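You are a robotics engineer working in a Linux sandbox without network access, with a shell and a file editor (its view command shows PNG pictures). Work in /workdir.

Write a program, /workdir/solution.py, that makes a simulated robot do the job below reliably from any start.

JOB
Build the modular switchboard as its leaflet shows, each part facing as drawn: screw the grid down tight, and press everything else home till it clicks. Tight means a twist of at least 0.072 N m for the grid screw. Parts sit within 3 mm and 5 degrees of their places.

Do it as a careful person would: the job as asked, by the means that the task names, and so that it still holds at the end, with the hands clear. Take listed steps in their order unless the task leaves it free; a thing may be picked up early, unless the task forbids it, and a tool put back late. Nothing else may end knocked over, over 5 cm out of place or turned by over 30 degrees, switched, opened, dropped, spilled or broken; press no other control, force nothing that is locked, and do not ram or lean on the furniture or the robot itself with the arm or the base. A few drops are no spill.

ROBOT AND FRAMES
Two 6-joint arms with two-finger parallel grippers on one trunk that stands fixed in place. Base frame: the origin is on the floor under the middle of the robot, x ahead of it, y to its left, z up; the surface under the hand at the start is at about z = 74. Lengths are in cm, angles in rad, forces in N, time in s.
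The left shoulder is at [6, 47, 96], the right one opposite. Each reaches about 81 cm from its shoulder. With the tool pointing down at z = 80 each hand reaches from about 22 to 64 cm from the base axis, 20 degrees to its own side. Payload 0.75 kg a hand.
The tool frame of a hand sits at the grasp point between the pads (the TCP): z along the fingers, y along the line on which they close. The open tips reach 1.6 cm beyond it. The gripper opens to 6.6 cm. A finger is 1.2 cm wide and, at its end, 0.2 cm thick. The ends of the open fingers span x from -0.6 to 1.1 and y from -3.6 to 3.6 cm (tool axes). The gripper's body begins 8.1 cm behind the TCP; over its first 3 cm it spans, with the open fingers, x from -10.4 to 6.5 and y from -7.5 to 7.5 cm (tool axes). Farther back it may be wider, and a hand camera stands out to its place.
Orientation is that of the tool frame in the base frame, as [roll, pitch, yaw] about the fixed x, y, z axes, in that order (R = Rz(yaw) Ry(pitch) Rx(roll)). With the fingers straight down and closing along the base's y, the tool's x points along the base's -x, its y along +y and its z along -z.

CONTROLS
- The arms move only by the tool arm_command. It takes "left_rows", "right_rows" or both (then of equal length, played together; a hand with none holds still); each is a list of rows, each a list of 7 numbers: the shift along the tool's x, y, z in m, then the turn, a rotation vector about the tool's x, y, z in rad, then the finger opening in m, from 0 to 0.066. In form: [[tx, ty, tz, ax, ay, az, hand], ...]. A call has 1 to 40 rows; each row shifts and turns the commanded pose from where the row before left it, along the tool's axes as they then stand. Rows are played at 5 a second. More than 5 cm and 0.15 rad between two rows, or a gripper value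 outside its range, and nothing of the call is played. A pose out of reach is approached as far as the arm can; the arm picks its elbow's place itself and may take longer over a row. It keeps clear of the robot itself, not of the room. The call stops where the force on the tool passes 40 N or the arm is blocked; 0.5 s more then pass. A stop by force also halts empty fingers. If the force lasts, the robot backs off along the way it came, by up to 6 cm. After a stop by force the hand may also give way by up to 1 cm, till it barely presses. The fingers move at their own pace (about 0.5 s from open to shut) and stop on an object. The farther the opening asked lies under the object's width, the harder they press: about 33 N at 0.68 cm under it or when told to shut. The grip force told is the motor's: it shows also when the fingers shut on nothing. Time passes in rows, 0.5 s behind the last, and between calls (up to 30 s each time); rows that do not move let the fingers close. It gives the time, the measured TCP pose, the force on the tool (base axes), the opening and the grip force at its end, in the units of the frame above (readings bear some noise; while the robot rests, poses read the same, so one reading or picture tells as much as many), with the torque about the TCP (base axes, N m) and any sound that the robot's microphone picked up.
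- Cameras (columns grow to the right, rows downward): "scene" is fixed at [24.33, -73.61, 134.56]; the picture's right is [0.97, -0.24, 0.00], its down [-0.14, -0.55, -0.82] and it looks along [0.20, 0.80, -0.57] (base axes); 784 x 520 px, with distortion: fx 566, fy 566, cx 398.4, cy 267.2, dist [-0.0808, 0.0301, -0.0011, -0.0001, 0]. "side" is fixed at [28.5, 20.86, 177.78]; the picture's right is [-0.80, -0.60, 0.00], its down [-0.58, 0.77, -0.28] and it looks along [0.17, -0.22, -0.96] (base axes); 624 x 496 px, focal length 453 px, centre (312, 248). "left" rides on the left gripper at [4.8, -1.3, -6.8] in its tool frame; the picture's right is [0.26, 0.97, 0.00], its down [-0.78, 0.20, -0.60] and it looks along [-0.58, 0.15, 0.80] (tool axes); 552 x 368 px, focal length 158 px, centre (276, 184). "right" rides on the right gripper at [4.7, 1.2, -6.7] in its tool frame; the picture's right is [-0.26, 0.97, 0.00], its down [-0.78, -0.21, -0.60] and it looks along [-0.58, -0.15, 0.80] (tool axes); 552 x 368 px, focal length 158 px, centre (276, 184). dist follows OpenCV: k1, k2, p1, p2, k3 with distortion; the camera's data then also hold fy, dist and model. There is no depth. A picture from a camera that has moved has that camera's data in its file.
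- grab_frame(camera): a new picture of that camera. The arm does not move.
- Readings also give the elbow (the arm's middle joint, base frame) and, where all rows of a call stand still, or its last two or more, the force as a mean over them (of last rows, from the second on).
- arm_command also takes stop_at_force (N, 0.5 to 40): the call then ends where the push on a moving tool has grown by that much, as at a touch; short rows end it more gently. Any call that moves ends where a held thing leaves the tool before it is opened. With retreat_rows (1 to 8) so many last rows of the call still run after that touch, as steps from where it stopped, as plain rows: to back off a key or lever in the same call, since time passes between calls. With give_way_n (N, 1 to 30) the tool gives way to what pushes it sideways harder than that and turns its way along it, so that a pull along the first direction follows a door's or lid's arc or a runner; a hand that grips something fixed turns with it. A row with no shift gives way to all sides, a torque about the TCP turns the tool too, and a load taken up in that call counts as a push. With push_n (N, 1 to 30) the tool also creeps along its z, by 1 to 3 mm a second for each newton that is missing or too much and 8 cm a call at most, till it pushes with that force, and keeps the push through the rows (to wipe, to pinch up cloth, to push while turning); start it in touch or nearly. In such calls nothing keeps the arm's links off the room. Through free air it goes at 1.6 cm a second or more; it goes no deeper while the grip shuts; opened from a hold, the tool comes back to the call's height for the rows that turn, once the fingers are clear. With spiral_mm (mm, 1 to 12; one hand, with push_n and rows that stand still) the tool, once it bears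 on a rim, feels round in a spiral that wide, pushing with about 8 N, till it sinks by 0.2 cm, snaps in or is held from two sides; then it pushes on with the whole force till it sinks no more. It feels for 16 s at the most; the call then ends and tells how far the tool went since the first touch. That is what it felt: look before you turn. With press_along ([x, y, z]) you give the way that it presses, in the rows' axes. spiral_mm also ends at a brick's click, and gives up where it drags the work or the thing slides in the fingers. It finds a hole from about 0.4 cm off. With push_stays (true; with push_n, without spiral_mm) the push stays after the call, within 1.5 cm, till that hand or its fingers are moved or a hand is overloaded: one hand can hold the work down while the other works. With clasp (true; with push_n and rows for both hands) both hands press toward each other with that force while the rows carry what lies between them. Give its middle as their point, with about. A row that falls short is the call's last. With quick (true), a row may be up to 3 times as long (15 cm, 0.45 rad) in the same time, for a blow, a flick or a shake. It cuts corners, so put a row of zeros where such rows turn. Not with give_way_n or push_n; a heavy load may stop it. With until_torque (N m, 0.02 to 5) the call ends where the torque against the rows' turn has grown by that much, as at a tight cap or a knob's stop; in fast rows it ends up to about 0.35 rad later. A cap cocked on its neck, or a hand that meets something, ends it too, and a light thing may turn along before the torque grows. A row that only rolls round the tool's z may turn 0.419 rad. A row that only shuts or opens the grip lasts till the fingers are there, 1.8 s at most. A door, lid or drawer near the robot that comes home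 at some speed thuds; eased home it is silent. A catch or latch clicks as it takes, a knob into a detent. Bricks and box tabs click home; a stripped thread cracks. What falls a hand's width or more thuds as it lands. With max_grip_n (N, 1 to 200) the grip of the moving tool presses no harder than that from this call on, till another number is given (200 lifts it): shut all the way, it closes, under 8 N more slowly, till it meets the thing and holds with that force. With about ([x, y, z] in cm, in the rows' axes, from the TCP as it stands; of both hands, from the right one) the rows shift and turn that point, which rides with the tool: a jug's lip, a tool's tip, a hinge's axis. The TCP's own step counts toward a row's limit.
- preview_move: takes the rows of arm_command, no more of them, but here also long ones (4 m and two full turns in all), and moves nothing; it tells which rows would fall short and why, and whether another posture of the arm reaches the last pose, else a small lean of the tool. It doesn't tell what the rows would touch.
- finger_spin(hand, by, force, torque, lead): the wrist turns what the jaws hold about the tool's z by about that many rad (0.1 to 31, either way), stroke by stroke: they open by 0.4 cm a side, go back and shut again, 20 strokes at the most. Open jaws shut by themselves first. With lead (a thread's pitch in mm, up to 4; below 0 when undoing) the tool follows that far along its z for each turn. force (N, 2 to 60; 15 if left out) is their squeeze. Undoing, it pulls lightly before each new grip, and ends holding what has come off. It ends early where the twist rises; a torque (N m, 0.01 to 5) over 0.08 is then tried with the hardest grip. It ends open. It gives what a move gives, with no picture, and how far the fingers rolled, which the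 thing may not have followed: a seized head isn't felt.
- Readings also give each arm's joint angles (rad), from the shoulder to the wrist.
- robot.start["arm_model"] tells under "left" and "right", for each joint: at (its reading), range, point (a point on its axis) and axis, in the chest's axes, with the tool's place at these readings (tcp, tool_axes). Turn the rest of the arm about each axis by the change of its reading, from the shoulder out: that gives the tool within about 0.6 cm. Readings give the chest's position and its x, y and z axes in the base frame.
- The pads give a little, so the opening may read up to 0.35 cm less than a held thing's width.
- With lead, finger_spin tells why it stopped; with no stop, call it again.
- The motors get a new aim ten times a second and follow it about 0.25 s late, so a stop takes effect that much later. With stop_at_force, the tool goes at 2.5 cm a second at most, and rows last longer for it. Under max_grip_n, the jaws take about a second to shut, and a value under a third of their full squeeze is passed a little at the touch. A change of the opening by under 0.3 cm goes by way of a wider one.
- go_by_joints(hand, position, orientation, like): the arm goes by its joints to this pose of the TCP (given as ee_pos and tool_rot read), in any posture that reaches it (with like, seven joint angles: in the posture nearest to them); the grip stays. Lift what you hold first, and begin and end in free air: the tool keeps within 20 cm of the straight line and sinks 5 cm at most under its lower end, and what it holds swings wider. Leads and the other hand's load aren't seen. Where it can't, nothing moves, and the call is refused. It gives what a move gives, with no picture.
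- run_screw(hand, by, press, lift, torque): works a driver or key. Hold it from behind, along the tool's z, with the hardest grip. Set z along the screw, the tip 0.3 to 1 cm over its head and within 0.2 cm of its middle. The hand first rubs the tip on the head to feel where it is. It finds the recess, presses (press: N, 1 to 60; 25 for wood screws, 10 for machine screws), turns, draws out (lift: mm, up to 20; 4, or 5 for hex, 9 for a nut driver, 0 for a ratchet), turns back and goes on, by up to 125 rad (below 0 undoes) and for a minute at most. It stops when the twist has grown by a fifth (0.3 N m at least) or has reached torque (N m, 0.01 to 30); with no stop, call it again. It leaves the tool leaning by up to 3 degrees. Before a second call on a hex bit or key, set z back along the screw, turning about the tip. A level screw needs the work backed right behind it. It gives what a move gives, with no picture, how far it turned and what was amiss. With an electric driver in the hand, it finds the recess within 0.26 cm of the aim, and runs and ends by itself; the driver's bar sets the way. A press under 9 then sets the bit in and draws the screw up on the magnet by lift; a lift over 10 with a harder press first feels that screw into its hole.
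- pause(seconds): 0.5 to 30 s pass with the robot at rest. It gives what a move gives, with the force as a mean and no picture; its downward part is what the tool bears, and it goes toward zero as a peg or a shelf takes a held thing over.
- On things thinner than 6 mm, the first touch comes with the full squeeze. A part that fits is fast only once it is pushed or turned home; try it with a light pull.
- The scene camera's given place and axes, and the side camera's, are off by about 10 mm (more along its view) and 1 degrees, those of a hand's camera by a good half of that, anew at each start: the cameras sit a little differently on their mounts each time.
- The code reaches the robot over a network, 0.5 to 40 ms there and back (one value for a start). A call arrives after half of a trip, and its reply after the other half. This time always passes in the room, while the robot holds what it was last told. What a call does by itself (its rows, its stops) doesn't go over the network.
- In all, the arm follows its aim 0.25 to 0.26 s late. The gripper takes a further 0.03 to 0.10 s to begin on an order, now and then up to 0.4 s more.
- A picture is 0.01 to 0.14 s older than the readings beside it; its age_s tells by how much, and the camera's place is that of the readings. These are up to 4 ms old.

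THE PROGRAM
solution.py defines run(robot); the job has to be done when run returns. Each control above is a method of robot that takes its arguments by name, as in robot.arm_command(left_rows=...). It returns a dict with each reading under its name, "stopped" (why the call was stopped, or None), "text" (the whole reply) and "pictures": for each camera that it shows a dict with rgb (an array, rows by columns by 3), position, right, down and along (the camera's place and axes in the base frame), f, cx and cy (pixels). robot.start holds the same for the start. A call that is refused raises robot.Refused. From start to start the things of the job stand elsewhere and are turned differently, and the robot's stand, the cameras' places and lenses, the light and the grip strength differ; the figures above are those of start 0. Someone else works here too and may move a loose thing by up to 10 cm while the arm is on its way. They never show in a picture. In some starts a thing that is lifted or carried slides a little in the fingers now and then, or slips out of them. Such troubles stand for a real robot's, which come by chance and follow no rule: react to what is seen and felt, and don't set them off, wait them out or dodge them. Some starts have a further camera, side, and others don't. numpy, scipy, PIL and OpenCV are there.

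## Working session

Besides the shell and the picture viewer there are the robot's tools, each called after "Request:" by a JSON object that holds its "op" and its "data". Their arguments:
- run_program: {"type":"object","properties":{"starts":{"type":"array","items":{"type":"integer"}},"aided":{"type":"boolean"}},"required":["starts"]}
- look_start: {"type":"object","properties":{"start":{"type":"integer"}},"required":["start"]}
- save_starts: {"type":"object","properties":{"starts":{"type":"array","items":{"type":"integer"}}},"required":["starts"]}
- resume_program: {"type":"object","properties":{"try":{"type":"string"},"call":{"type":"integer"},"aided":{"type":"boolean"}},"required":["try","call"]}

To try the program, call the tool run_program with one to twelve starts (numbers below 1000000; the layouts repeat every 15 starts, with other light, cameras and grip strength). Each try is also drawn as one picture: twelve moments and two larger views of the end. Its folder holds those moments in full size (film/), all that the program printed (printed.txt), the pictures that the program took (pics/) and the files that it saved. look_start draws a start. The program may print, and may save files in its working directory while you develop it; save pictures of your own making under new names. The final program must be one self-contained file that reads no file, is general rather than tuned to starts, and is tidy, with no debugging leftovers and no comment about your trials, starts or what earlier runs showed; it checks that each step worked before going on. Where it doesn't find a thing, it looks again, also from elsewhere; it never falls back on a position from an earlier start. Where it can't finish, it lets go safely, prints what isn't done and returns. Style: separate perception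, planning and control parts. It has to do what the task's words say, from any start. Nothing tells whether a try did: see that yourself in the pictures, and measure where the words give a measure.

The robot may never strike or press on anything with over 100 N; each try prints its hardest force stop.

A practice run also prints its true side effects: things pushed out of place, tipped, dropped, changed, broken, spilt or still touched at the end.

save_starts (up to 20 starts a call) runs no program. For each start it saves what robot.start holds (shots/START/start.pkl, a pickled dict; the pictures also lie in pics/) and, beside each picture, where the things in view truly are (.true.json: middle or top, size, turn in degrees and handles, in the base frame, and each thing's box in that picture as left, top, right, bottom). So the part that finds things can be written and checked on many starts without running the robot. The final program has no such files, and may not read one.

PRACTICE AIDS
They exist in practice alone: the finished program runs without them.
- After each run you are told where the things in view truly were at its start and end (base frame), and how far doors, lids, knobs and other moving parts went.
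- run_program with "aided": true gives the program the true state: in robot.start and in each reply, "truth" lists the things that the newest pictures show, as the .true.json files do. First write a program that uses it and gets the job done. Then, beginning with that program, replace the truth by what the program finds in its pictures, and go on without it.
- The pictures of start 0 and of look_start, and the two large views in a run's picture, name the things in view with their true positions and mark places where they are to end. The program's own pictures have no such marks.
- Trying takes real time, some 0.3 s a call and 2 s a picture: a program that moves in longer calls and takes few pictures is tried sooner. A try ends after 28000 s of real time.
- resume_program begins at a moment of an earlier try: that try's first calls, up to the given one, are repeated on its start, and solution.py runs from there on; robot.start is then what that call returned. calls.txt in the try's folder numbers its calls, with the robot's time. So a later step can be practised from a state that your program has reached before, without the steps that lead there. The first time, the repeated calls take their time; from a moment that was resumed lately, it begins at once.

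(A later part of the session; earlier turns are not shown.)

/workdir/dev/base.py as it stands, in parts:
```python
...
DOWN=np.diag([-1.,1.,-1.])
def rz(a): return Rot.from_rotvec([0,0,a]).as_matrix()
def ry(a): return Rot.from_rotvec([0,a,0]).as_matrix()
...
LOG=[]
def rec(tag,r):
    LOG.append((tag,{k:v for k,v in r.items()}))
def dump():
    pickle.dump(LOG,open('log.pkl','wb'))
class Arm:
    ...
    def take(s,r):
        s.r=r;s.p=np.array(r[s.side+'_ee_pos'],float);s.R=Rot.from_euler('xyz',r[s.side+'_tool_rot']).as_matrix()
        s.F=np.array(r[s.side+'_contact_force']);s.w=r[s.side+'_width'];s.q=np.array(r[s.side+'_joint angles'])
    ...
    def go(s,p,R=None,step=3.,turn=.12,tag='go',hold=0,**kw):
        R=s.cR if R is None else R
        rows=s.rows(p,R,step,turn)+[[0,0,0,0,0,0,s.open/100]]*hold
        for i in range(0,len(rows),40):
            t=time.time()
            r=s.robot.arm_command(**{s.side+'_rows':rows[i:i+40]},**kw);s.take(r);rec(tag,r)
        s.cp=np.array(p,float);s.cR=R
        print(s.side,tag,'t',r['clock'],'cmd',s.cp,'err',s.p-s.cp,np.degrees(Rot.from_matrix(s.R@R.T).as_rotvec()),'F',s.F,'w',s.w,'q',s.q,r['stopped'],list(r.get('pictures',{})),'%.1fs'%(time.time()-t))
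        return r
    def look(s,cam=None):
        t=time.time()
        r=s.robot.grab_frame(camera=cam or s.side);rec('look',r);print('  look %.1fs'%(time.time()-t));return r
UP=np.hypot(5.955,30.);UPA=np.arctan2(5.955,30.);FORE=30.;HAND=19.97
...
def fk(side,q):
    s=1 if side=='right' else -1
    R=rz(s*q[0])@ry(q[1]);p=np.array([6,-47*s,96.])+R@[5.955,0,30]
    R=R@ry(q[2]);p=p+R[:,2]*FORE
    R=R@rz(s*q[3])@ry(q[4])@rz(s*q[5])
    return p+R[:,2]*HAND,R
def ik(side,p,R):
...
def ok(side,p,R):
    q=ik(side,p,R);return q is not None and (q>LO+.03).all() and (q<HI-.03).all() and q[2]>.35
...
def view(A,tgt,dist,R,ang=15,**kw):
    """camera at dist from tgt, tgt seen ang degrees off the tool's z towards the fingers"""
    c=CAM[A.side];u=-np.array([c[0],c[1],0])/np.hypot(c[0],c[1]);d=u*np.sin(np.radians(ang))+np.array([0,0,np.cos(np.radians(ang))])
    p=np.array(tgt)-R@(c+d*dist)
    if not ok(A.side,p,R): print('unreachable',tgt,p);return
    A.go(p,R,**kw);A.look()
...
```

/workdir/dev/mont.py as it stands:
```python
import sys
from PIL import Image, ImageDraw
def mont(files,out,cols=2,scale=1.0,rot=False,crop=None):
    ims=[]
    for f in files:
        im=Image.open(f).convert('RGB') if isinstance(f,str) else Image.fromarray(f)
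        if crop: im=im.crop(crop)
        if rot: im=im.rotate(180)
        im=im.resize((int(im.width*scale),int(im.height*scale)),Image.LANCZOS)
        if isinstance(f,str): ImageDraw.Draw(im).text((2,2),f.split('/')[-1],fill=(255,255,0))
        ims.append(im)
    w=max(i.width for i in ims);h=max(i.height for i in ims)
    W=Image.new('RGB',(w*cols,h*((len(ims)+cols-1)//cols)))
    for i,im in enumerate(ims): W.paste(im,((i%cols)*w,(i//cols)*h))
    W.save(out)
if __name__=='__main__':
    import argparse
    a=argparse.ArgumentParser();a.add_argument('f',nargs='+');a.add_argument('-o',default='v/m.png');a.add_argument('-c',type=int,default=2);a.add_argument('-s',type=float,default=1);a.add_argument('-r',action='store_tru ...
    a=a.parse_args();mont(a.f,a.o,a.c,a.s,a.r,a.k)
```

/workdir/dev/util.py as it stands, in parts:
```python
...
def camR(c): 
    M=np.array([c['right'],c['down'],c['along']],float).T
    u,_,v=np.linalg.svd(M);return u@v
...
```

Request:
{"op": "run_program", "data": {"starts": [0,5], "aided": true}}

```text
start 0: the program ran to its end; ended at 107 s after 135 calls; force stops 0; side effects: none; picture: runs/004_start0/film.png
truly, at the start (base frame, cm): grey module grid middle [46.2, 29.0, 77.6], turned -90.0 degrees; blue neutral bar middle [63.4, -24.4, 75.9], turned 100.0 degrees; green earth bar middle [64.2, -16.2, 75.9], turned 2.0 degrees; grid screw middle [36.2, -9.9, 74.9], turned 55.0 degrees; grid screw middle [51.0, -24.6, 76.1], turned -160.0 degrees; amber indicator module middle [44.2, -21.4, 76.9], turned 79.0 degrees; white rocker switch middle [48.7, -15.3, 76.9], turned -62.0 degrees; white rocker switch middle [42.2, -14.8, 76.9], turned -164.0 degrees; white rocker switch middle [38.3, -32.8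, 76.9], turned 166.0 degrees; fan regulator middle [58.2, -33.0, 77.4], turned -90.0 degrees; red power switch middle [44.9, -34.1, 76.9], turned 104.0 degrees; socket module middle [56.7, -26.5, 76.9], turned -178.0 degrees; cream blank module middle [50.9, -34.8, 76.9], turned 155.0 degrees; white rocker switch middle [54.9, -19.7, 76.9], turned -4.0 degrees; grey bell push middle [38.5, -21.8, 76.9], turned 4.0 degrees; white cover plate middle [61.8, 29.0, 77.7], turned -90.0 degrees
truly, at the end (base frame, cm): grey module grid middle [46.2, 29.0, 77.6], turned -90.0 degrees; blue neutral bar middle [63.4, -24.4, 75.9], turned 100.0 degrees; green earth bar middle [64.2, -16.2, 75.9], turned 2.0 degrees; grid screw middle [36.2, -9.9, 74.9], turned 55.0 degrees; grid screw middle [51.0, -24.6, 76.1], turned -160.0 degrees; amber indicator module middle [44.2, -21.4, 76.9], turned 79.0 degrees; white rocker switch middle [48.7, -15.3, 76.9], turned -62.0 degrees; white rocker switch middle [42.2, -14.8, 76.9], turned -164.0 degrees; white rocker switch middle [38.3, -32.8, 76.9], turned 166.0 degrees; fan regulator middle [58.2, -33.0, 77.4], turned -90.0 degrees; red power switch middle [44.9, -34.1, 76.9], turned 104.0 degrees; socket module middle [56.7, -26.5, 76.9], turned -178.0 degrees; cream blank module middle [50.9, -34.8, 76.9], turned 155.0 degrees; white rocker switch middle [54.9, -19.7, 76.9], turned -4.0 degrees; grey bell push middle [38.5, -21.8, 76.9], turned 4.0 degrees; white cover plate middle [61.8, 29.0, 77.7], turned -90.0 degrees
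3  0.03 -0.72] [-0.18  0.12 -0.2 ] F [ 4.3  2.6 -0.3] w 6.59 q [ 0.63  0.76  0.    0.96 -0.    1.41  0.63] None [] 0.5s
right j4 t 96.7 cmd [ 50. -15.  90.] err [ 0.08  0.03 -0.72] [-0.15  0.29 -0.32] F [ 0.3 -0.3 -1. ] w 6.59 q [0.63 0.76 0.   0.96 0.   1.43 0.63] None [] 0.9s
right j5 t 97.4 cmd [ 50. -15.  90.] err [ 0.   -0.04 -0.69] [-0.37  0.52  0.03] F [-2.1 -1.4 -1.8] w 6.59 q [0.63 0.76 0.   0.96 0.   1.43 0.65] None [] 0.3s
right j5 t 98.1 cmd [ 50. -15.  90.] err [ 0.   -0.03 -0.68] [-0.36  0.53  0.43] F [ 1.9  1.7 -0.7] w 6.59 q [0.63 0.76 0.   0.96 0.   1.43 0.66] None [] 0.3s
right j5 t 98.8 cmd [ 50. -15.  90.] err [-0.01 -0.02 -0.67] [-0.4   0.54  0.03] F [ 2.4  2.4 -0.5] w 6.59 q [0.63 0.76 0.   0.96 0.   1.43 0.69] None [] 0.4s
right j5 t 99.5 cmd [ 50. -15.  90.] err [-0.02 -0.02 -0.67] [-0.28  0.54  0.37] F [ 3.3  2.2 -0.1] w 6.59 q [0.63 0.76 0.   0.96 0.   1.43 0.7 ] None [] 0.4s
right j5 t 100.2 cmd [ 50. -15.  90.] err [-0.03  0.   -0.52] [-0.31  0.66  0.14] F [1.5 1.2 0.1] w 6.59 q [0.63 0.76 0.   0.96 0.   1.44 0.72] None [] 0.4s
right j5 t 100.9 cmd [ 50. -15.  90.] err [ 0.    0.01 -0.42] [-0.33  0.6  -0.09] F [-6.  -4.9 -2.2] w 6.59 q [0.63 0.76 0.   0.95 0.   1.44 0.71] None [] 0.4s
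right j5 t 101.7 cmd [ 50. -15.  90.] err [ 0.04  0.05 -0.42] [-0.17  0.53 -0.38] F [1.6 1.9 1.2] w 6.59 q [0.63 0.76 0.   0.95 0.   1.44 0.69] None [] 0.4s
right j5 t 102.4 cmd [ 50. -15.  90.] err [ 0.04  0.04 -0.42] [-0.18  0.52 -0.32] F [ 1.8  1.3 -0.1] w 6.59 q [0.63 0.76 0.   0.95 0.   1.44 0.67] None [] 0.8s
right j5 t 103.1 cmd [ 50. -15.  90.] err [ 0.04  0.04 -0.42] [-0.19  0.52 -0.32] F [1.3 0.7 0. ] w 6.59 q [0.63 0.76 0.   0.95 0.   1.44 0.65] None [] 0.4s
right j5 t 103.8 cmd [ 50. -15.  90.] err [ 0.04  0.03 -0.42] [-0.2   0.52 -0.2 ] F [0.7 0.9 0.6] w 6.59 q [0.63 0.76 0.   0.95 0.   1.44 0.63] None [] 0.4s
right j5 t 104.5 cmd [ 50. -15.  90.] err [ 0.04  0.03 -0.42] [-0.21  0.51 -0.48] F [1.1 0.4 0. ] w 6.59 q [0.63 0.76 0.   0.95 0.   1.44 0.61] None [] 0.4s
right j5 t 105.2 cmd [ 50. -15.  90.] err [ 0.04  0.02 -0.42] [-0.34  0.5  -0.31] F [ 0.3  1.6 -0.8] w 6.59 q [0.63 0.76 0.   0.95 0.   1.44 0.59] None [] 0.5s
right j5 t 105.9 cmd [ 50. -15.  90.] err [ 0.04  0.02 -0.43] [-0.33  0.51  0.04] F [ 1.8  0.8 -0.5] w 6.59 q [0.63 0.76 0.   0.95 0.   1.44 0.61] None [] 0.4s
right j5 t 106.6 cmd [ 50. -15.  90.] err [ 0.04  0.01 -0.42] [-0.32  0.51  0.32] F [-4.4 -2.7 -1.2] w 6.59 q [0.63 0.76 0.   0.95 0.   1.44 0.62] None [] 0.5s

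start 5: the program ran to its end; ended at 113 s after 141 calls; force stops 0; side effects: none; picture: runs/004_start5/film.png
truly, at the start (base frame, cm): grey module grid middle [36.2, 34.0, 77.6], turned -90.0 degrees; blue neutral bar middle [49.8, -8.9, 75.9], turned -54.0 degrees; green earth bar middle [57.2, -13.5, 75.9], turned -90.0 degrees; grid screw middle [56.4, -7.3, 76.1], turned 125.0 degrees; grid screw middle [53.4, -22.3, 76.1], turned 45.0 degrees; amber indicator module middle [43.7, -11.8, 76.9], turned -166.0 degrees; white rocker switch middle [30.6, -13.7, 76.9], turned -137.0 degrees; white rocker switch middle [26.9, -3.1, 75.7], turned -179.0 degrees; white rocker switch middle [32.5, -28.6, 76.9], turned -90.0 degrees; fan regulator middle [48.2, -28.0, 77.4], turned -90.0 degrees; red power switch middle [36.5, -15.6, 76.9], turned 12.0 degrees; socket module middle [45.2, -22.2, 76.9], turned -90.0 degrees; cream blank module middle [40.0, -28.6, 76.9], turned -90.0 degrees; white rocker switch middle [39.2, -22.5, 76.9], turned -156.0 degrees; grey bell push middle [28.5, 5.1, 76.9], turned -176.0 degrees; white cover plate middle [51.8, 34.0, 77.7], turned -90.0 degrees
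truly, at the end (base frame, cm): grey module grid middle [36.2, 34.0, 77.6], turned -90.0 degrees; blue neutral bar middle [49.8, -8.9, 75.9], turned -54.0 degrees; green earth bar middle [57.2, -13.5, 75.9], turned -90.0 degrees; grid screw middle [56.4, -7.3, 76.1], turned 125.0 degrees; grid screw middle [53.4, -22.3, 76.1], turned 45.0 degrees; amber indicator module middle [43.7, -11.8, 76.9], turned -166.0 degrees; white rocker switch middle [30.6, -13.7, 76.9], turned -137.0 degrees; white rocker switch middle [26.9, -3.1, 75.7], turned -179.0 degrees; white rocker switch middle [32.5, -28.6, 76.9], turned -90.0 degrees; fan regulator middle [48.2, -28.0, 77.4], turned -90.0 degrees; red power switch middle [36.5, -15.6, 76.9], turned 12.0 degrees; socket module middle [45.2, -22.2, 76.9], turned -90.0 degrees; cream blank module middle [40.0, -28.6, 76.9], turned -90.0 degrees; white rocker switch middle [39.2, -22.5, 76.9], turned -156.0 degrees; grey bell push middle [28.5, 5.1, 76.9], turned -176.0 degrees; white cover plate middle [51.8, 34.0, 77.7], turned -90.0 degrees
.16 -0.28] [0.05 0.3  0.03] F [-1.9 -0.8  0.6] w 6.57 q [0.63 0.76 0.   0.95 0.01 1.42 0.63] None [] 0.5s
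right j4 t 102.5 cmd [ 50. -15.  90.] err [-0.1   0.08 -0.48] [-0.21  0.57  0.02] F [-4.7 -2.8 -1.1] w 6.57 q [0.63 0.76 0.   0.96 0.   1.44 0.63] None [] 0.4s
right j5 t 103.2 cmd [ 50. -15.  90.] err [-0.12  0.08 -0.47] [-0.19  0.63  0.25] F [-3.3 -3.2 -0.8] w 6.57 q [0.63 0.76 0.   0.96 0.01 1.44 0.64] None [] 0.9s
right j5 t 104.0 cmd [ 50. -15.  90.] err [-0.12  0.09 -0.46] [-0.18  0.58  0.08] F [-1.2 -0.9 -0.2] w 6.57 q [0.63 0.76 0.   0.96 0.01 1.44 0.67] None [] 0.5s
right j5 t 104.7 cmd [ 50. -15.  90.] err [-0.12  0.1  -0.46] [-0.17  0.58  0.14] F [-2.4 -1.6 -0.9] w 6.57 q [0.63 0.76 0.   0.96 0.01 1.44 0.68] None [] 0.6s
right j5 t 105.4 cmd [ 50. -15.  90.] err [-0.11  0.11 -0.45] [-0.1   0.64  0.31] F [-4.7 -2.  -1.6] w 6.57 q [0.63 0.76 0.   0.96 0.01 1.44 0.7 ] None [] 0.6s
right j5 t 106.2 cmd [ 50. -15.  90.] err [-0.11  0.12 -0.44] [-0.03  0.64  0.2 ] F [-2.7 -0.9 -0.5] w 6.57 q [0.63 0.76 0.   0.96 0.01 1.44 0.72] None [] 0.6s
right j5 t 106.9 cmd [ 50. -15.  90.] err [-0.11  0.13 -0.43] [-0.03  0.69 -0.43] F [-5.  -2.5 -1.1] w 6.57 q [0.63 0.76 0.   0.96 0.01 1.44 0.72] None [] 0.6s
right j5 t 107.6 cmd [ 50. -15.  90.] err [-0.1   0.15 -0.42] [ 0.08  0.68 -0.38] F [-3.5 -2.9 -1.7] w 6.57 q [0.63 0.76 0.   0.96 0.01 1.44 0.69] None [] 0.6s
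right j5 t 108.4 cmd [ 50. -15.  90.] err [-0.06  0.1  -0.41] [-0.18  0.52 -0.2 ] F [-4.8 -3.4 -1.5] w 6.57 q [0.63 0.76 0.   0.95 0.   1.44 0.67] None [] 0.6s
right j5 t 109.1 cmd [ 50. -15.  90.] err [-0.06  0.11 -0.4 ] [-0.08  0.52 -0.09] F [-1.7 -2.3 -0.3] w 6.57 q [0.63 0.76 0.   0.95 0.   1.44 0.65] None [] 1.1s
right j5 t 109.8 cmd [ 50. -15.  90.] err [-0.06  0.12 -0.4 ] [-0.09  0.52 -0.21] F [-3.  -1.   0.2] w 6.57 q [0.63 0.76 0.   0.95 0.01 1.44 0.63] None [] 0.6s
right j5 t 110.6 cmd [ 50. -15.  90.] err [-0.06  0.13 -0.39] [-0.1   0.46 -0.25] F [-2.4 -2.4 -0.2] w 6.57 q [0.63 0.76 0.   0.95 0.01 1.44 0.61] None [] 0.4s
right j5 t 111.3 cmd [ 50. -15.  90.] err [-0.06  0.14 -0.39] [-0.06  0.63  0.15] F [-3.1 -2.5  0. ] w 6.57 q [0.63 0.76 0.   0.95 0.01 1.44 0.59] None [] 0.6s
right j5 t 112.0 cmd [ 50. -15.  90.] err [-0.06  0.15 -0.38] [0.02 0.52 0.55] F [ 0.1  0.6 -0.3] w 6.57 q [0.63 0.76 0.   0.95 0.01 1.44 0.6 ] None [] 0.5s
right j5 t 112.8 cmd [ 50. -15.  90.] err [-0.03  0.14 -0.4 ] [0.03 0.52 0.49] F [-0.1  0.8  0.4] w 6.57 q [0.63 0.76 0.   0.95 0.01 1.44 0.62] None [] 0.5s
```

```bash
cd /workdir; head -8 runs/004_start0/printed.txt | cut -c1-400; grep unreach runs/004_start0/printed.txt; ls runs/004_start0/pics/*.png | xargs -n1 basename | tr '\n' ' '; ls runs/004_start5/pics/*.png | xargs -n1 basename | tr '\n' ' '; python3 -c "
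from dev.util import *
from dev.base import *
L=pickle.load(open('runs/004_start0/log.pkl','rb'))
q0=None
for tag,r in L:
    if tag in('j0','j1','j2','j4'):
        q=ik('right',r['right_ee_pos'],Rot.from_euler('xyz',r['right_tool_rot']).as_matrix())
        if q0 is None: q0=r['qc']-[.004,0,0,0,0,0]
        print(tag,((r['qc']-q0)*1000).round()[int(tag[1])],((q-r['qc'])*1000).round(1),r['right_contact_force'])
"
```

```text
[ 27.97   7.05 106.29] [ 28.     7.06 106.25] [ 1.07  0.36  1.06 -0.    1.73  1.06] [1.07 0.36 0.   1.06 0.   1.73 1.06]
[ 36.73 -19.83 103.09] [ 36.7  -19.83 103.05] [ 0.72  0.18  1.43 -0.    1.54  0.72] [0.72 0.18 0.   1.43 0.   1.54 0.72]
every row is in reach dict_keys(['stopped', 'text', 'every row is in reach', 'truth', 'pictures'])
right hand would fall short: row 1 (row 1: the arm is stretched; short by 34.2 cm and 0.0 rad; no clear posture reaches the last pose from here) dict_keys(['stopped', 'text', 'right hand would fall short', 'truth', 'pictures'])
left go t 3.1 cmd [ 45.  40. 115.] err [ 0.03  0.14 -0.39] [-0.61  0.91  0.43] F [ 4.9 -1.6  2.3] w 6.59 q [ 0.31 -0.44  0.    2.07 -0.58  0.52  0.68] None [] 1.4s
left finger t 4.3 cmd [ 45.  40. 115.] err [ 0.03  0.13 -0.39] [-0.55  0.85  0.36] F [ 4.1 -0.8  2.1] w 6.59 q [ 0.31 -0.44  0.    2.07 -0.58  0.52  0.68] None [] 0.5s
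  look 0.5s
left finger t 5.6 cmd [ 45.  40. 115.] err [ 0.04  0.1  -0.37] [-0.65  0.62 -0.07] F [ 4.  -1.8  2.1] w 4.99 q [ 0.31 -0.45  0.    2.08 -0.57  0.51  0.66] None [] 0.6s
unreachable [ 73.4  -3.  100. ] [ 69.78  -3.55 102.43]
unreachable [72.05 -3.   92.  ] [68.43 -3.55 94.43]
unreachable [71.21 -7.   87.  ] [68.16 -7.46 90.14]
unreachable [ 73.4   8.  100. ] [ 69.78   8.55 102.43]
000_left.png 000_right.png 000_scene.png 000_side.png 005_left.png 008_left.png 010_left.png 012_left.png 014_left.png 017_left.png 019_left.png 023_right.png 025_right.png 027_right.png 029_right.png 032_right.png 034_right.png 036_right.png 039_right.png 041_right.png 043_right.png 045_right.png 049_left.png 051_left.png 054_left.png 056_left.png 000_left.png 000_right.png 000_scene.png 000_side.png 005_left.png 008_left.png 010_left.png 012_left.png 014_left.png 017_left.png 019_left.png 023_right.png 025_right.png 027_right.png 029_right.png 032_right.png 034_right.png 036_right.png 039_right.png 041_right.png 043_right.png 045_right.png 047_right.png 050_right.png 054_left.png 056_left.png 058_left.png 060_left.png 063_left.png j0 4.0 [-2.6 -2.3  2.5  0.5 -0.6  5. ] [-5.3, -4.4, -0.5]
j0 8.0 [-1.7 -1.8  1.9  0.1 -2.7  4.7] [-0.4, 0.1, 0.8]
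j0 12.0 [-1.5  1.7 -3.  -1.1  5.9  5.1] [-9.0, -5.7, -1.2]
j0 16.0 [-0.8  2.8 -5.8 -1.1  7.5  4.7] [-1.5, -0.5, 0.7]
j0 20.0 [-1.5  3.3 -6.7 -1.1  8.   5. ] [-2.9, -1.9, -0.1]
j0 16.0 [ 2.8  2.2 -4.4 -2.3  5.1  1.5] [-3.1, -2.1, 0.2]
j0 12.0 [ 3.9  2.8 -6.2 -1.7  7.1  2.5] [-2.6, -2.2, -0.5]
j0 8.0 [ 4.1  3.4 -6.3 -1.3  3.8  1.6] [1.1, 1.6, 0.7]
j0 4.0 [ 4.3  3.9 -6.8 -1.3  3.8  0.9] [-1.2, -0.5, 0.4]
j0 0.0 [ 0.2  2.6 -5.1 -0.5  2.8  1.8] [-5.1, -5.0, -1.2]
j0 -4.0 [ 0.4  3.1 -6.1  0.7  4.9 -0.1] [-6.0, -4.0, -0.2]
j0 -8.0 [ 0.2  3.5 -7.   0.7  5.5 -4.3] [-1.6, -1.0, 0.0]
j0 -4.0 [-4.1  2.8 -5.8  1.3  2.1  4.3] [0.9, 0.6, 1.3]
j0 0.0 [-5.9  3.1 -5.3  1.3  1.3  0.5] [-0.2, -0.9, 0.5]
j1 8.0 [-4.8 -4.3 -4.2  2.5  1.1 -0.6] [-3.1, -2.3, 1.2]
j1 16.0 [-2.2 -2.2 -7.5 -1.   1.8  3.5] [-2.5, -1.4, 1.4]
j1 24.0 [-1.5  1.6 -5.1 -3.   5.2  3.4] [-8.2, -4.9, -1.2]
j1 32.0 [-1.  -5.6 -6.7 -3.5  0.2  4. ] [2.5, 0.7, 1.8]
j1 40.0 [-1.6 -2.3 -5.3 -3.5  4.7  0.1] [-2.3, -1.3, 0.9]
j1 32.0 [-2.   7.1 -6.9 -2.8  5.7  1.7] [-1.7, -2.8, 0.0]
j1 24.0 [-1.6 15.3 -7.2 -2.8  5.8  2.1] [-1.1, -0.8, -0.3]
j1 16.0 [-2.2 23.  -7.4 -1.2  5.2  1.2] [3.6, 2.0, -1.0]
j1 8.0 [ -1.4  31.7 -13.   -1.6  12.8   2.1] [-2.5, -1.2, -3.0]
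j1 0.0 [ -1.7  34.8 -12.6  -0.9   8.1   1.8] [2.7, 1.7, -2.6]
j1 -8.0 [ -1.7  34.1 -12.   -1.4  10.5   1.9] [6.0, 4.5, -1.3]
j1 -16.0 [ -1.1  36.5 -14.4  -1.9  12.6   2.6] [3.8, 2.5, -2.7]
j1 -8.0 [-1.6 25.8 -4.  -1.6 -1.5  2.2] [9.8, 7.5, 0.2]
j1 0.0 [-0.9 16.6 -2.8 -1.5  2.1  2.9] [-1.9, -0.7, -1.5]
j2 8.0 [ -2.   17.6 -11.8   0.7   6.8   1.4] [-1.4, -1.6, -0.9]
j2 16.0 [ -1.6  18.7 -17.4  -0.6   6.7   1.9] [1.9, 1.6, -0.3]
j2 24.0 [ -1.3  18.2 -21.5   0.6   4.9   2.1] [4.8, 4.1, 0.6]
j2 32.0 [ -1.6  16.2 -17.3   1.5   2.6   1.6] [4.7, 3.6, -0.2]
j2 40.0 [ -1.4  18.2 -24.3   0.8   8.8   1.7] [5.7, 3.7, 1.4]
j2 32.0 [ -1.1  18.7 -17.2   1.   12.8   1.9] [-2.5, -2.4, -2.0]
j2 24.0 [-1.  18.2 -8.9 -0.7 10.7  4.2] [-3.5, -3.1, -2.1]
j2 16.0 [-1.2 17.2 -3.9  0.7  9.9  3.9] [-4.7, -3.2, -2.3]
j2 8.0 [-1.1 18.  -2.6 -1.8  9.   4.5] [-3.0, -2.4, -2.4]
j2 0.0 [ -1.1  18.  -10.4  -1.6  13.3   1.6] [-0.5, -0.5, -0.8]
j2 -8.0 [-1.7 16.9 -0.4 -1.5  7.4  0. ] [-3.4, -2.2, -2.0]
j2 -16.0 [-0.8 17.4 -8.2 -2.9  8.9  1.1] [4.0, 2.8, 0.0]
j2 -8.0 [-1.9 16.9 -7.8 -0.1  1.5 -0.3] [7.8, 5.2, 0.6]
j2 0.0 [-1.2 16.2 -6.5 -1.2 -0.2  0.5] [7.6, 5.4, 0.8]
j4 20.0 [-0.2 13.6 -3.9 -4.2 -5.6  3.8] [0.8, 0.0, -1.0]
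j4 40.0 [-0.8 14.2 -4.9  2.4 -7.7  2. ] [4.9, 3.1, 0.0]
j4 60.0 [-0.4 15.6 -7.5 -0.8 -0.5  4.1] [0.0, 0.1, -0.9]
j4 80.0 [-0.1 14.3 -5.3 -0.6 -4.2  2.8] [0.7, 0.2, -1.3]
j4 100.0 [-0.5 13.5 -4.4 -0.5 -0.8  3.3] [-2.9, -1.7, -2.0]
j4 80.0 [-0.9 15.  -7.6 -0.7 12.4  3.4] [-1.7, -0.7, 0.5]
j4 60.0 [ 0.3 13.3 -4.6 -1.8  5.9  4.8] [2.3, 1.9, -0.1]
j4 40.0 [-0.2 14.4 -4.4 -0.2 -0.3  4.8] [5.6, 4.1, 0.2]
j4 20.0 [-0.4 13.8 -4.9 -0.3 12.3  4.9] [-5.0, -3.7, -0.5]
j4 0.0 [ 0.  13.3 -4.4 -1.3 10.7  5.7] [-3.4, -2.4, -0.1]
j4 -20.0 [-0.1 13.5 -5.5 -1.1  7.9  5.7] [-0.2, -0.6, 0.0]
j4 -40.0 [-0.2 13.3 -4.9 -2.3  7.3  3.6] [2.2, 2.0, -0.8]
j4 -20.0 [-0.5 13.7 -0.8 -1.4 -9.3  3.2] [4.3, 2.6, -0.3]
j4 0.0 [-0.7 13.8 -1.2  0.9 -7.1  4.7] [0.3, -0.3, -1.0]
```

```bash
cd /workdir; python3 dev/mont.py runs/004_start0/pics/0{39,41,43,45}_right.png -r -s 3.2 -k 156 0 396 230; python3 dev/mont.py runs/004_start5/pics/0{54,56,58,60}_left.png -r -s 3.2 -k 156 0 396 230 -o v/m2.png
```

```text
(no output)
```

View /workdir/v/m.png

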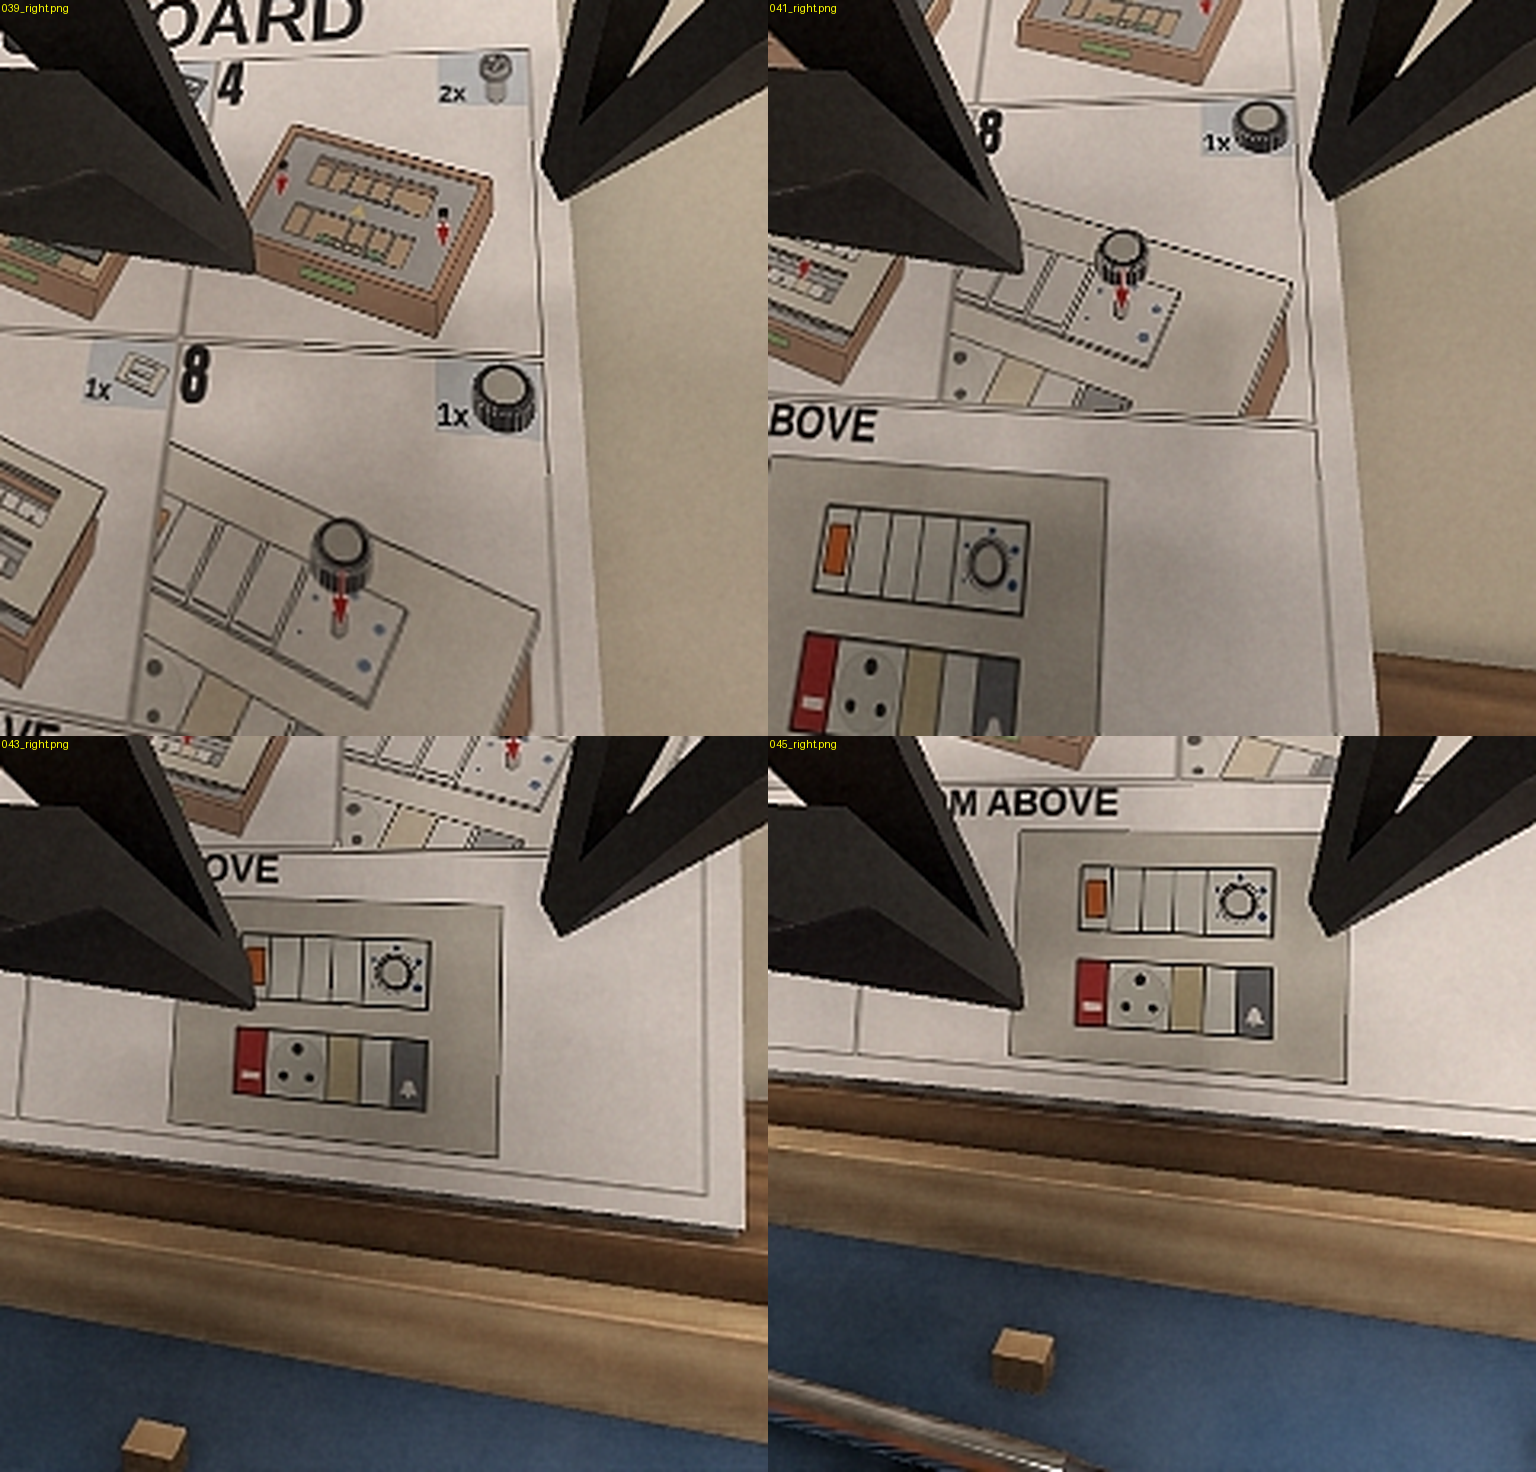

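View /workdir/v/m2.png

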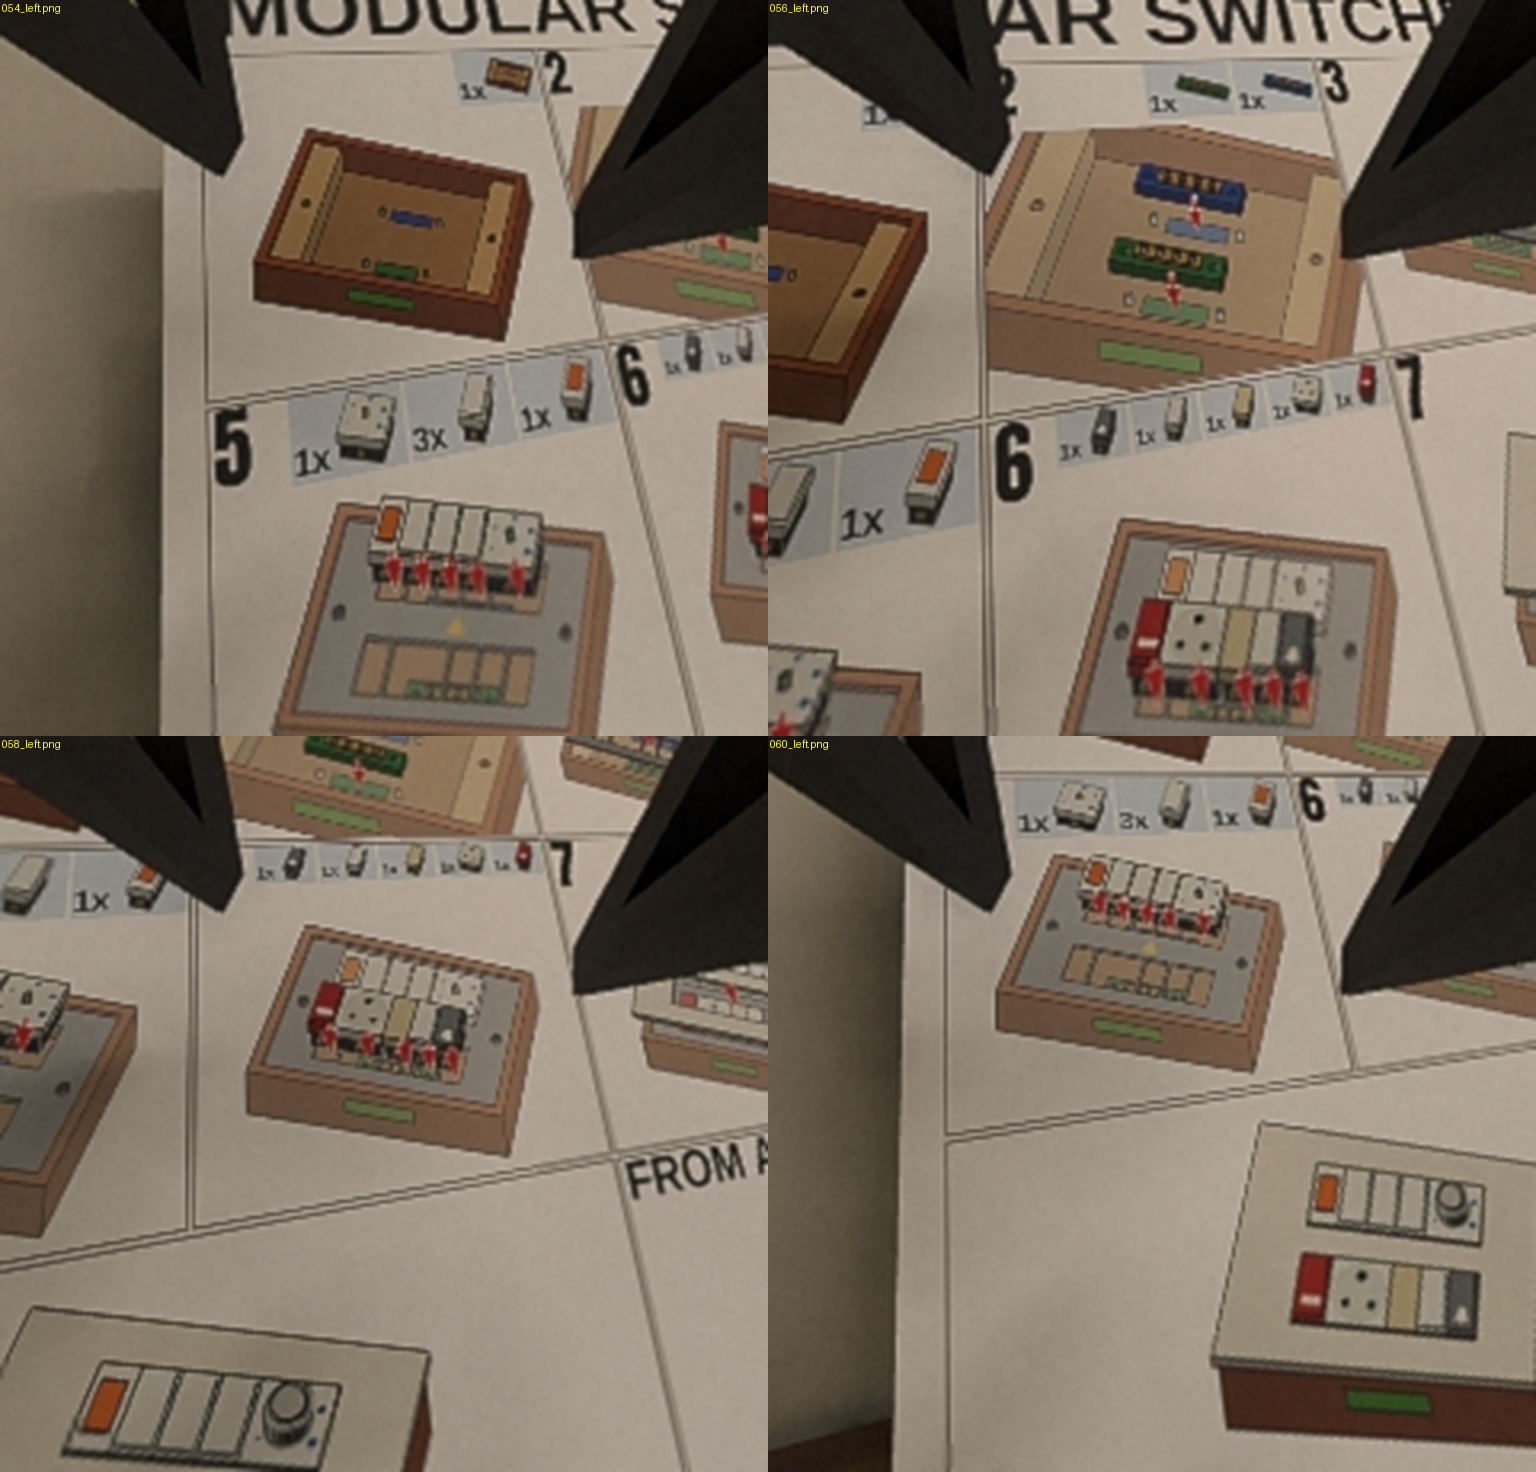

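```bash
cd /workdir; python3 - <<'EOF'
s=open('dev/base.py').read()
s=s.replace("LOG=[]\n","LOG=[]\ndef say(*a):\n    with open('say.txt','a') as f: print(*a,file=f)\n")
s=s.replace("        print(s.side,tag","        say(s.side,tag").replace("print('  look %.1fs'%(time.time()-t));","").replace("print('unreach","say('unreach")
s+='''
def goj(A,p,R,tag='go'):
    """joint-space path"""
    qa=ik(A.side,A.cp,A.cR);qb=ik(A.side,p,R)
    n=int(max(1,np.ceil(np.abs((qb-qa)/[.06,.06,.08,.1,.1,.1]).max()),np.ceil(np.abs(qb-qa).sum()/.2)))
    rows=[];pa=A.cp.copy()
    for i in range(1,n+1):
        pk,Rk=fk(A.side,qa+(qb-qa)*i/n)
        if i==n: pk,Rk=np.array(p,float),R
        rows+=A.rows(pk,Rk,4.5,.14);A.cp,A.cR=pk,Rk
    for i in range(0,len(rows),40):
        r=A.robot.arm_command(**{A.side+'_rows':rows[i:i+40]});A.take(r);rec(tag,r)
    LOG[-1][1]['qc']=qb
    say(A.side,tag,A.cp,A.p-A.cp,np.degrees(Rot.from_matrix(A.R@R.T).as_rotvec()),A.F,r['stopped'])
'''
open('dev/base.py','w').write(s)
EOF
cat dev/base.py > solution.py; cat >> solution.py <<'EOF'
def run(robot):
    L=Arm(robot,'left');R=Arm(robot,'right')
    rec('start',robot.start)
    g=[t for t in robot.start['truth'] if 'module grid' in t['name']][0]['centre'];B=np.array([g[0]+4,g[1]-27,0])
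    rng=np.random.default_rng(1)
    for A,s in ((L,1),(R,-1)):
        A.go([B[0]-5,40*s,112],ry(-.9)@DOWN)
        for w in (6.6,4.5,2.2,0,6.6):
            A.open=w;A.go(A.cp,hold=2,tag='finger');A.look()
        A.go([30,40*s,100],DOWN)
    for A,s in ((L,1),(R,-1)):
        poses=[]
        while len(poses)<(45 if s>0 else 70):
            p=B+[rng.uniform(-14,8),s*rng.uniform(-8,36),rng.uniform(85,96) if len(poses)%2 else 85]
            T=Rot.from_rotvec([*rng.normal(0,.2,2).clip(-.35,.35),0]).as_matrix()@rz(rng.uniform(-np.pi,np.pi))@DOWN
            if ok(A.side,p,T) and ok(A.side,p+[0,0,4],T) and ik(A.side,p,T)[2]>.5: poses.append((p,T))
        poses.sort(key=lambda t:ik(A.side,*t)[5])
        for p,T in poses:
            goj(A,p+[0,0,4 if p[2]<88 else 0],T)
            if p[2]<88: goj(A,p,T)
            A.look()
        goj(A,A.cp+[0,0,4],A.cR)
        goj(A,[30,40*s,100],DOWN)
    dump()
EOF
```

```text
(no output)
```

Request:
{"op": "run_program", "data": {"starts": [0,5,1], "aided": true}}

```text
start 0: the program ran to its end; ended at 377 s after 333 calls; force stops 0; side effects: none; picture: runs/005_start0/film.png
truly, at the start (base frame, cm): grey module grid middle [46.2, 29.0, 77.6], turned -90.0 degrees; blue neutral bar middle [63.4, -24.4, 75.9], turned 100.0 degrees; green earth bar middle [64.2, -16.2, 75.9], turned 2.0 degrees; grid screw middle [36.2, -9.9, 74.9], turned 55.0 degrees; grid screw middle [51.0, -24.6, 76.1], turned -160.0 degrees; amber indicator module middle [44.2, -21.4, 76.9], turned 79.0 degrees; white rocker switch middle [48.7, -15.3, 76.9], turned -62.0 degrees; white rocker switch middle [42.2, -14.8, 76.9], turned -164.0 degrees; white rocker switch middle [38.3, -32.8, 76.9], turned 166.0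 degrees; fan regulator middle [58.2, -33.0, 77.4], turned -90.0 degrees; red power switch middle [44.9, -34.1, 76.9], turned 104.0 degrees; socket module middle [56.7, -26.5, 76.9], turned -178.0 degrees; cream blank module middle [50.9, -34.8, 76.9], turned 155.0 degrees; white rocker switch middle [54.9, -19.7, 76.9], turned -4.0 degrees; grey bell push middle [38.5, -21.8, 76.9], turned 4.0 degrees; white cover plate middle [61.8, 29.0, 77.7], turned -90.0 degrees
truly, at the end (base frame, cm): grey module grid middle [46.2, 29.0, 77.6], turned -90.0 degrees; blue neutral bar middle [63.4, -24.4, 75.9], turned 100.0 degrees; green earth bar middle [64.2, -16.2, 75.9], turned 2.0 degrees; grid screw middle [36.2, -9.9, 74.9], turned 55.0 degrees; grid screw middle [51.0, -24.6, 76.1], turned -160.0 degrees; amber indicator module middle [45.9, -29.9, 76.9], turned 60.0 degrees; white rocker switch middle [48.7, -15.3, 76.9], turned -62.0 degrees; white rocker switch middle [42.2, -14.8, 76.9], turned -164.0 degrees; white rocker switch middle [38.3, -32.8, 76.9], turned 166.0 degrees; fan regulator middle [58.2, -33.0, 77.4], turned -90.0 degrees; red power switch middle [44.9, -34.1, 76.9], turned 104.0 degrees; socket module middle [56.7, -26.5, 76.9], turned -177.0 degrees; cream blank module middle [50.9, -34.8, 76.9], turned 155.0 degrees; white rocker switch middle [54.9, -19.7, 76.9], turned -4.0 degrees; grey bell push middle [38.5, -21.8, 76.9], turned 4.0 degrees; white cover plate middle [61.8, 29.0, 77.7], turned -90.0 degrees

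start 5: the program ran to its end; ended at 390 s after 332 calls; force stops 0; side effects: none; picture: runs/005_start5/film.png
truly, at the start (base frame, cm): grey module grid middle [36.2, 34.0, 77.6], turned -90.0 degrees; blue neutral bar middle [49.8, -8.9, 75.9], turned -54.0 degrees; green earth bar middle [57.2, -13.5, 75.9], turned -90.0 degrees; grid screw middle [56.4, -7.3, 76.1], turned 125.0 degrees; grid screw middle [53.4, -22.3, 76.1], turned 45.0 degrees; amber indicator module middle [43.7, -11.8, 76.9], turned -166.0 degrees; white rocker switch middle [30.6, -13.7, 76.9], turned -137.0 degrees; white rocker switch middle [26.9, -3.1, 75.7], turned -179.0 degrees; white rocker switch middle [32.5, -28.6, 76.9], turned -90.0 degrees; fan regulator middle [48.2, -28.0, 77.4], turned -90.0 degrees; red power switch middle [36.5, -15.6, 76.9], turned 12.0 degrees; socket module middle [45.2, -22.2, 76.9], turned -90.0 degrees; cream blank module middle [40.0, -28.6, 76.9], turned -90.0 degrees; white rocker switch middle [39.2, -22.5, 76.9], turned -156.0 degrees; grey bell push middle [28.5, 5.1, 76.9], turned -176.0 degrees; white cover plate middle [51.8, 34.0, 77.7], turned -90.0 degrees
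truly, at the end (base frame, cm): grey module grid middle [36.2, 34.0, 77.6], turned -90.0 degrees; blue neutral bar middle [49.8, -8.9, 75.9], turned -54.0 degrees; green earth bar middle [57.2, -13.5, 75.9], turned -90.0 degrees; amber indicator module middle [43.7, -11.8, 76.9], turned -166.0 degrees; white rocker switch middle [30.6, -13.7, 76.9], turned -137.0 degrees; white rocker switch middle [26.9, -3.1, 75.7], turned -179.0 degrees; white rocker switch middle [32.5, -28.6, 76.9], turned -90.0 degrees; fan regulator middle [48.2, -28.0, 77.4], turned -90.0 degrees; red power switch middle [36.5, -15.6, 76.9], turned 12.0 degrees; socket module middle [45.2, -22.2, 76.9], turned -90.0 degrees; cream blank module middle [40.0, -28.6, 76.9], turned -90.0 degrees; white rocker switch middle [39.2, -22.5, 76.9], turned -156.0 degrees; grey bell push middle [28.5, 5.1, 76.9], turned -176.0 degrees; white cover plate middle [51.8, 34.0, 77.7], turned -90.0 degrees; black regulator knob middle [57.9, -32.4, 75.9], turned 8.0 degrees; red plug middle [34.4, -38.6, 75.8], turned -90.0 degrees

start 1: the program ran to its end; ended at 414 s after 331 calls; force stops 0; side effects: none; picture: runs/005_start1/film.png
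truly, at the start (base frame, cm): grey module grid middle [36.2, 29.0, 77.6], turned -90.0 degrees; blue neutral bar middle [52.2, -18.5, 75.9], turned -90.0 degrees; green earth bar middle [57.2, -18.5, 75.9], turned -90.0 degrees; grid screw middle [46.6, -26.8, 76.1], turned 159.0 degrees; grid screw middle [54.9, -10.8, 76.1], turned 31.0 degrees; amber indicator module middle [36.4, -33.0, 76.9], turned 134.0 degrees; white rocker switch middle [30.6, -13.4, 76.9], turned -138.0 degrees; white rocker switch middle [40.0, -27.4, 76.9], turned -90.0 degrees; white rocker switch middle [26.7, -6.2, 75.7], turned -2.0 degrees; fan regulator middle [51.6, -26.8, 77.4], turned -89.0 degrees; red power switch middle [32.5, -27.4, 76.9], turned -90.0 degrees; socket module middle [42.3, -20.7, 76.9], turned -10.0 degrees; cream blank module middle [29.3, -36.9, 76.9], turned 103.0 degrees; white rocker switch middle [43.4, -14.3, 76.9], turned -132.0 degrees; grey bell push middle [33.8, -22.0, 76.9], turned 25.0 degrees; white cover plate middle [51.8, 29.0, 77.7], turned -90.0 degrees
truly, at the end (base frame, cm): grey module grid middle [36.2, 29.0, 77.6], turned -90.0 degrees; blue neutral bar middle [52.2, -18.5, 75.9], turned -90.0 degrees; green earth bar middle [57.2, -18.5, 75.9], turned -90.0 degrees; grid screw middle [46.6, -26.8, 76.1], turned 159.0 degrees; grid screw middle [54.9, -10.8, 76.1], turned 31.0 degrees; amber indicator module middle [36.4, -33.0, 76.9], turned 134.0 degrees; white rocker switch middle [30.6, -13.4, 76.9], turned -138.0 degrees; white rocker switch middle [40.0, -27.4, 76.9], turned -90.0 degrees; white rocker switch middle [26.7, -6.2, 75.7], turned -2.0 degrees; fan regulator middle [51.6, -26.8, 77.4], turned -89.0 degrees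; red power switch middle [32.5, -27.4, 76.9], turned -90.0 degrees; socket module middle [42.3, -20.7, 76.9], turned -10.0 degrees; cream blank module middle [29.3, -36.9, 76.9], turned 103.0 degrees; white rocker switch middle [43.4, -14.3, 76.9], turned -132.0 degrees; grey bell push middle [33.8, -22.0, 76.9], turned 25.0 degrees; white cover plate middle [51.8, 29.0, 77.7], turned -90.0 degrees
```

```bash
cd /workdir; cat >> dev/util.py <<'EOF'
def views(run):
    """list of dicts: side, rgb, tool pose read, camera read, width, tag, truth"""
    L=pickle.load(open(f'runs/{run}/log.pkl','rb'));out=[];last=None;lt=None
    for tag,r in L:
        if tag!='look': last=r;lt=tag;continue
        n,c=list(r['pictures'].items())[0]
        if n not in('left','right'):continue
        out.append(dict(side=n,rgb=c['rgb'],p=np.array(last[n+'_ee_pos']),R=Rot.from_euler('xyz',last[n+'_tool_rot']).as_matrix(),cp=np.array(c['position']),cR=camR(c),w=last[n+'_width'],tag=lt,truth=r.get('truth'),q=np.delete(last[n+'_joint angles'],2),qc=last.get('qc'),F=last[n+'_contact_force']))
    return out
def proj(v,P,p=None,R=None):
    X=(np.asarray(P)-(v['cp'] if p is None else p))@(v['cR'] if R is None else R)
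    return X[...,:2]/X[...,2:]*157.9+[275.5,183.5],X[...,2]
EOF
python3 -c "
from dev.util import *
from dev.mont import mont
V=views('005_start0')
for s in ('left','right'):
    A=[v for v in V if v['side']==s]
    np.set_printoptions(precision=4)
    print(s,np.mean([v['R'].T@(v['cp']-v['p']) for v in A],0),np.std([v['R'].T@(v['cp']-v['p']) for v in A],0));print(np.mean([v['R'].T@v['cR'] for v in A],0))
T=json.load(open('shots/0/pics/000_scene.true.json'))['things']+[{'name':'knob','centre':[56.1,-12.3,75.9]}]
ims=[]
for t in [T[i] for i in (5,6,7,12,10,14,11,4,16)]:
    c=[]
    for v in V:
        if v['side']!='right':continue
        uv,z=proj(v,t['centre'])
        if z>2 and 55<uv[0]<497 and 45<uv[1]<(150 if abs(uv[0]-276)<30 else 115): c.append((z,uv,v))
    c.sort(key=lambda x:x[0])
    for z,uv,v in (c*6)[:6]:
        h=int(min(60,(2.9 if t['name'] not in('knob','grid screw') else 1.8)*158/z*1.15))
        ims.append(cv2.resize(cv2.getRectSubPix(v['rgb'],(2*h,2*h),tuple(np.round(uv)+.5))[::-1,::-1],(250,250),interpolation=cv2.INTER_CUBIC))
mont(ims[:30],'v/m.png',6);mont(ims[30:],'v/m2.png',6)
"
```

```text
left [ 4.7399 -1.2527 -6.838 ] [0.0498 0.0512 0.0287]
[[ 0.2548 -0.7759 -0.5771]
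 [ 0.967   0.2045  0.1519]
 [ 0.0001 -0.5967  0.8024]]
right [ 4.6545  1.2372 -6.5606] [0.0787 0.0865 0.0276]
[[-0.257  -0.7754 -0.5768]
 [ 0.9664 -0.2062 -0.1534]
 [-0.     -0.5968  0.8024]]
```

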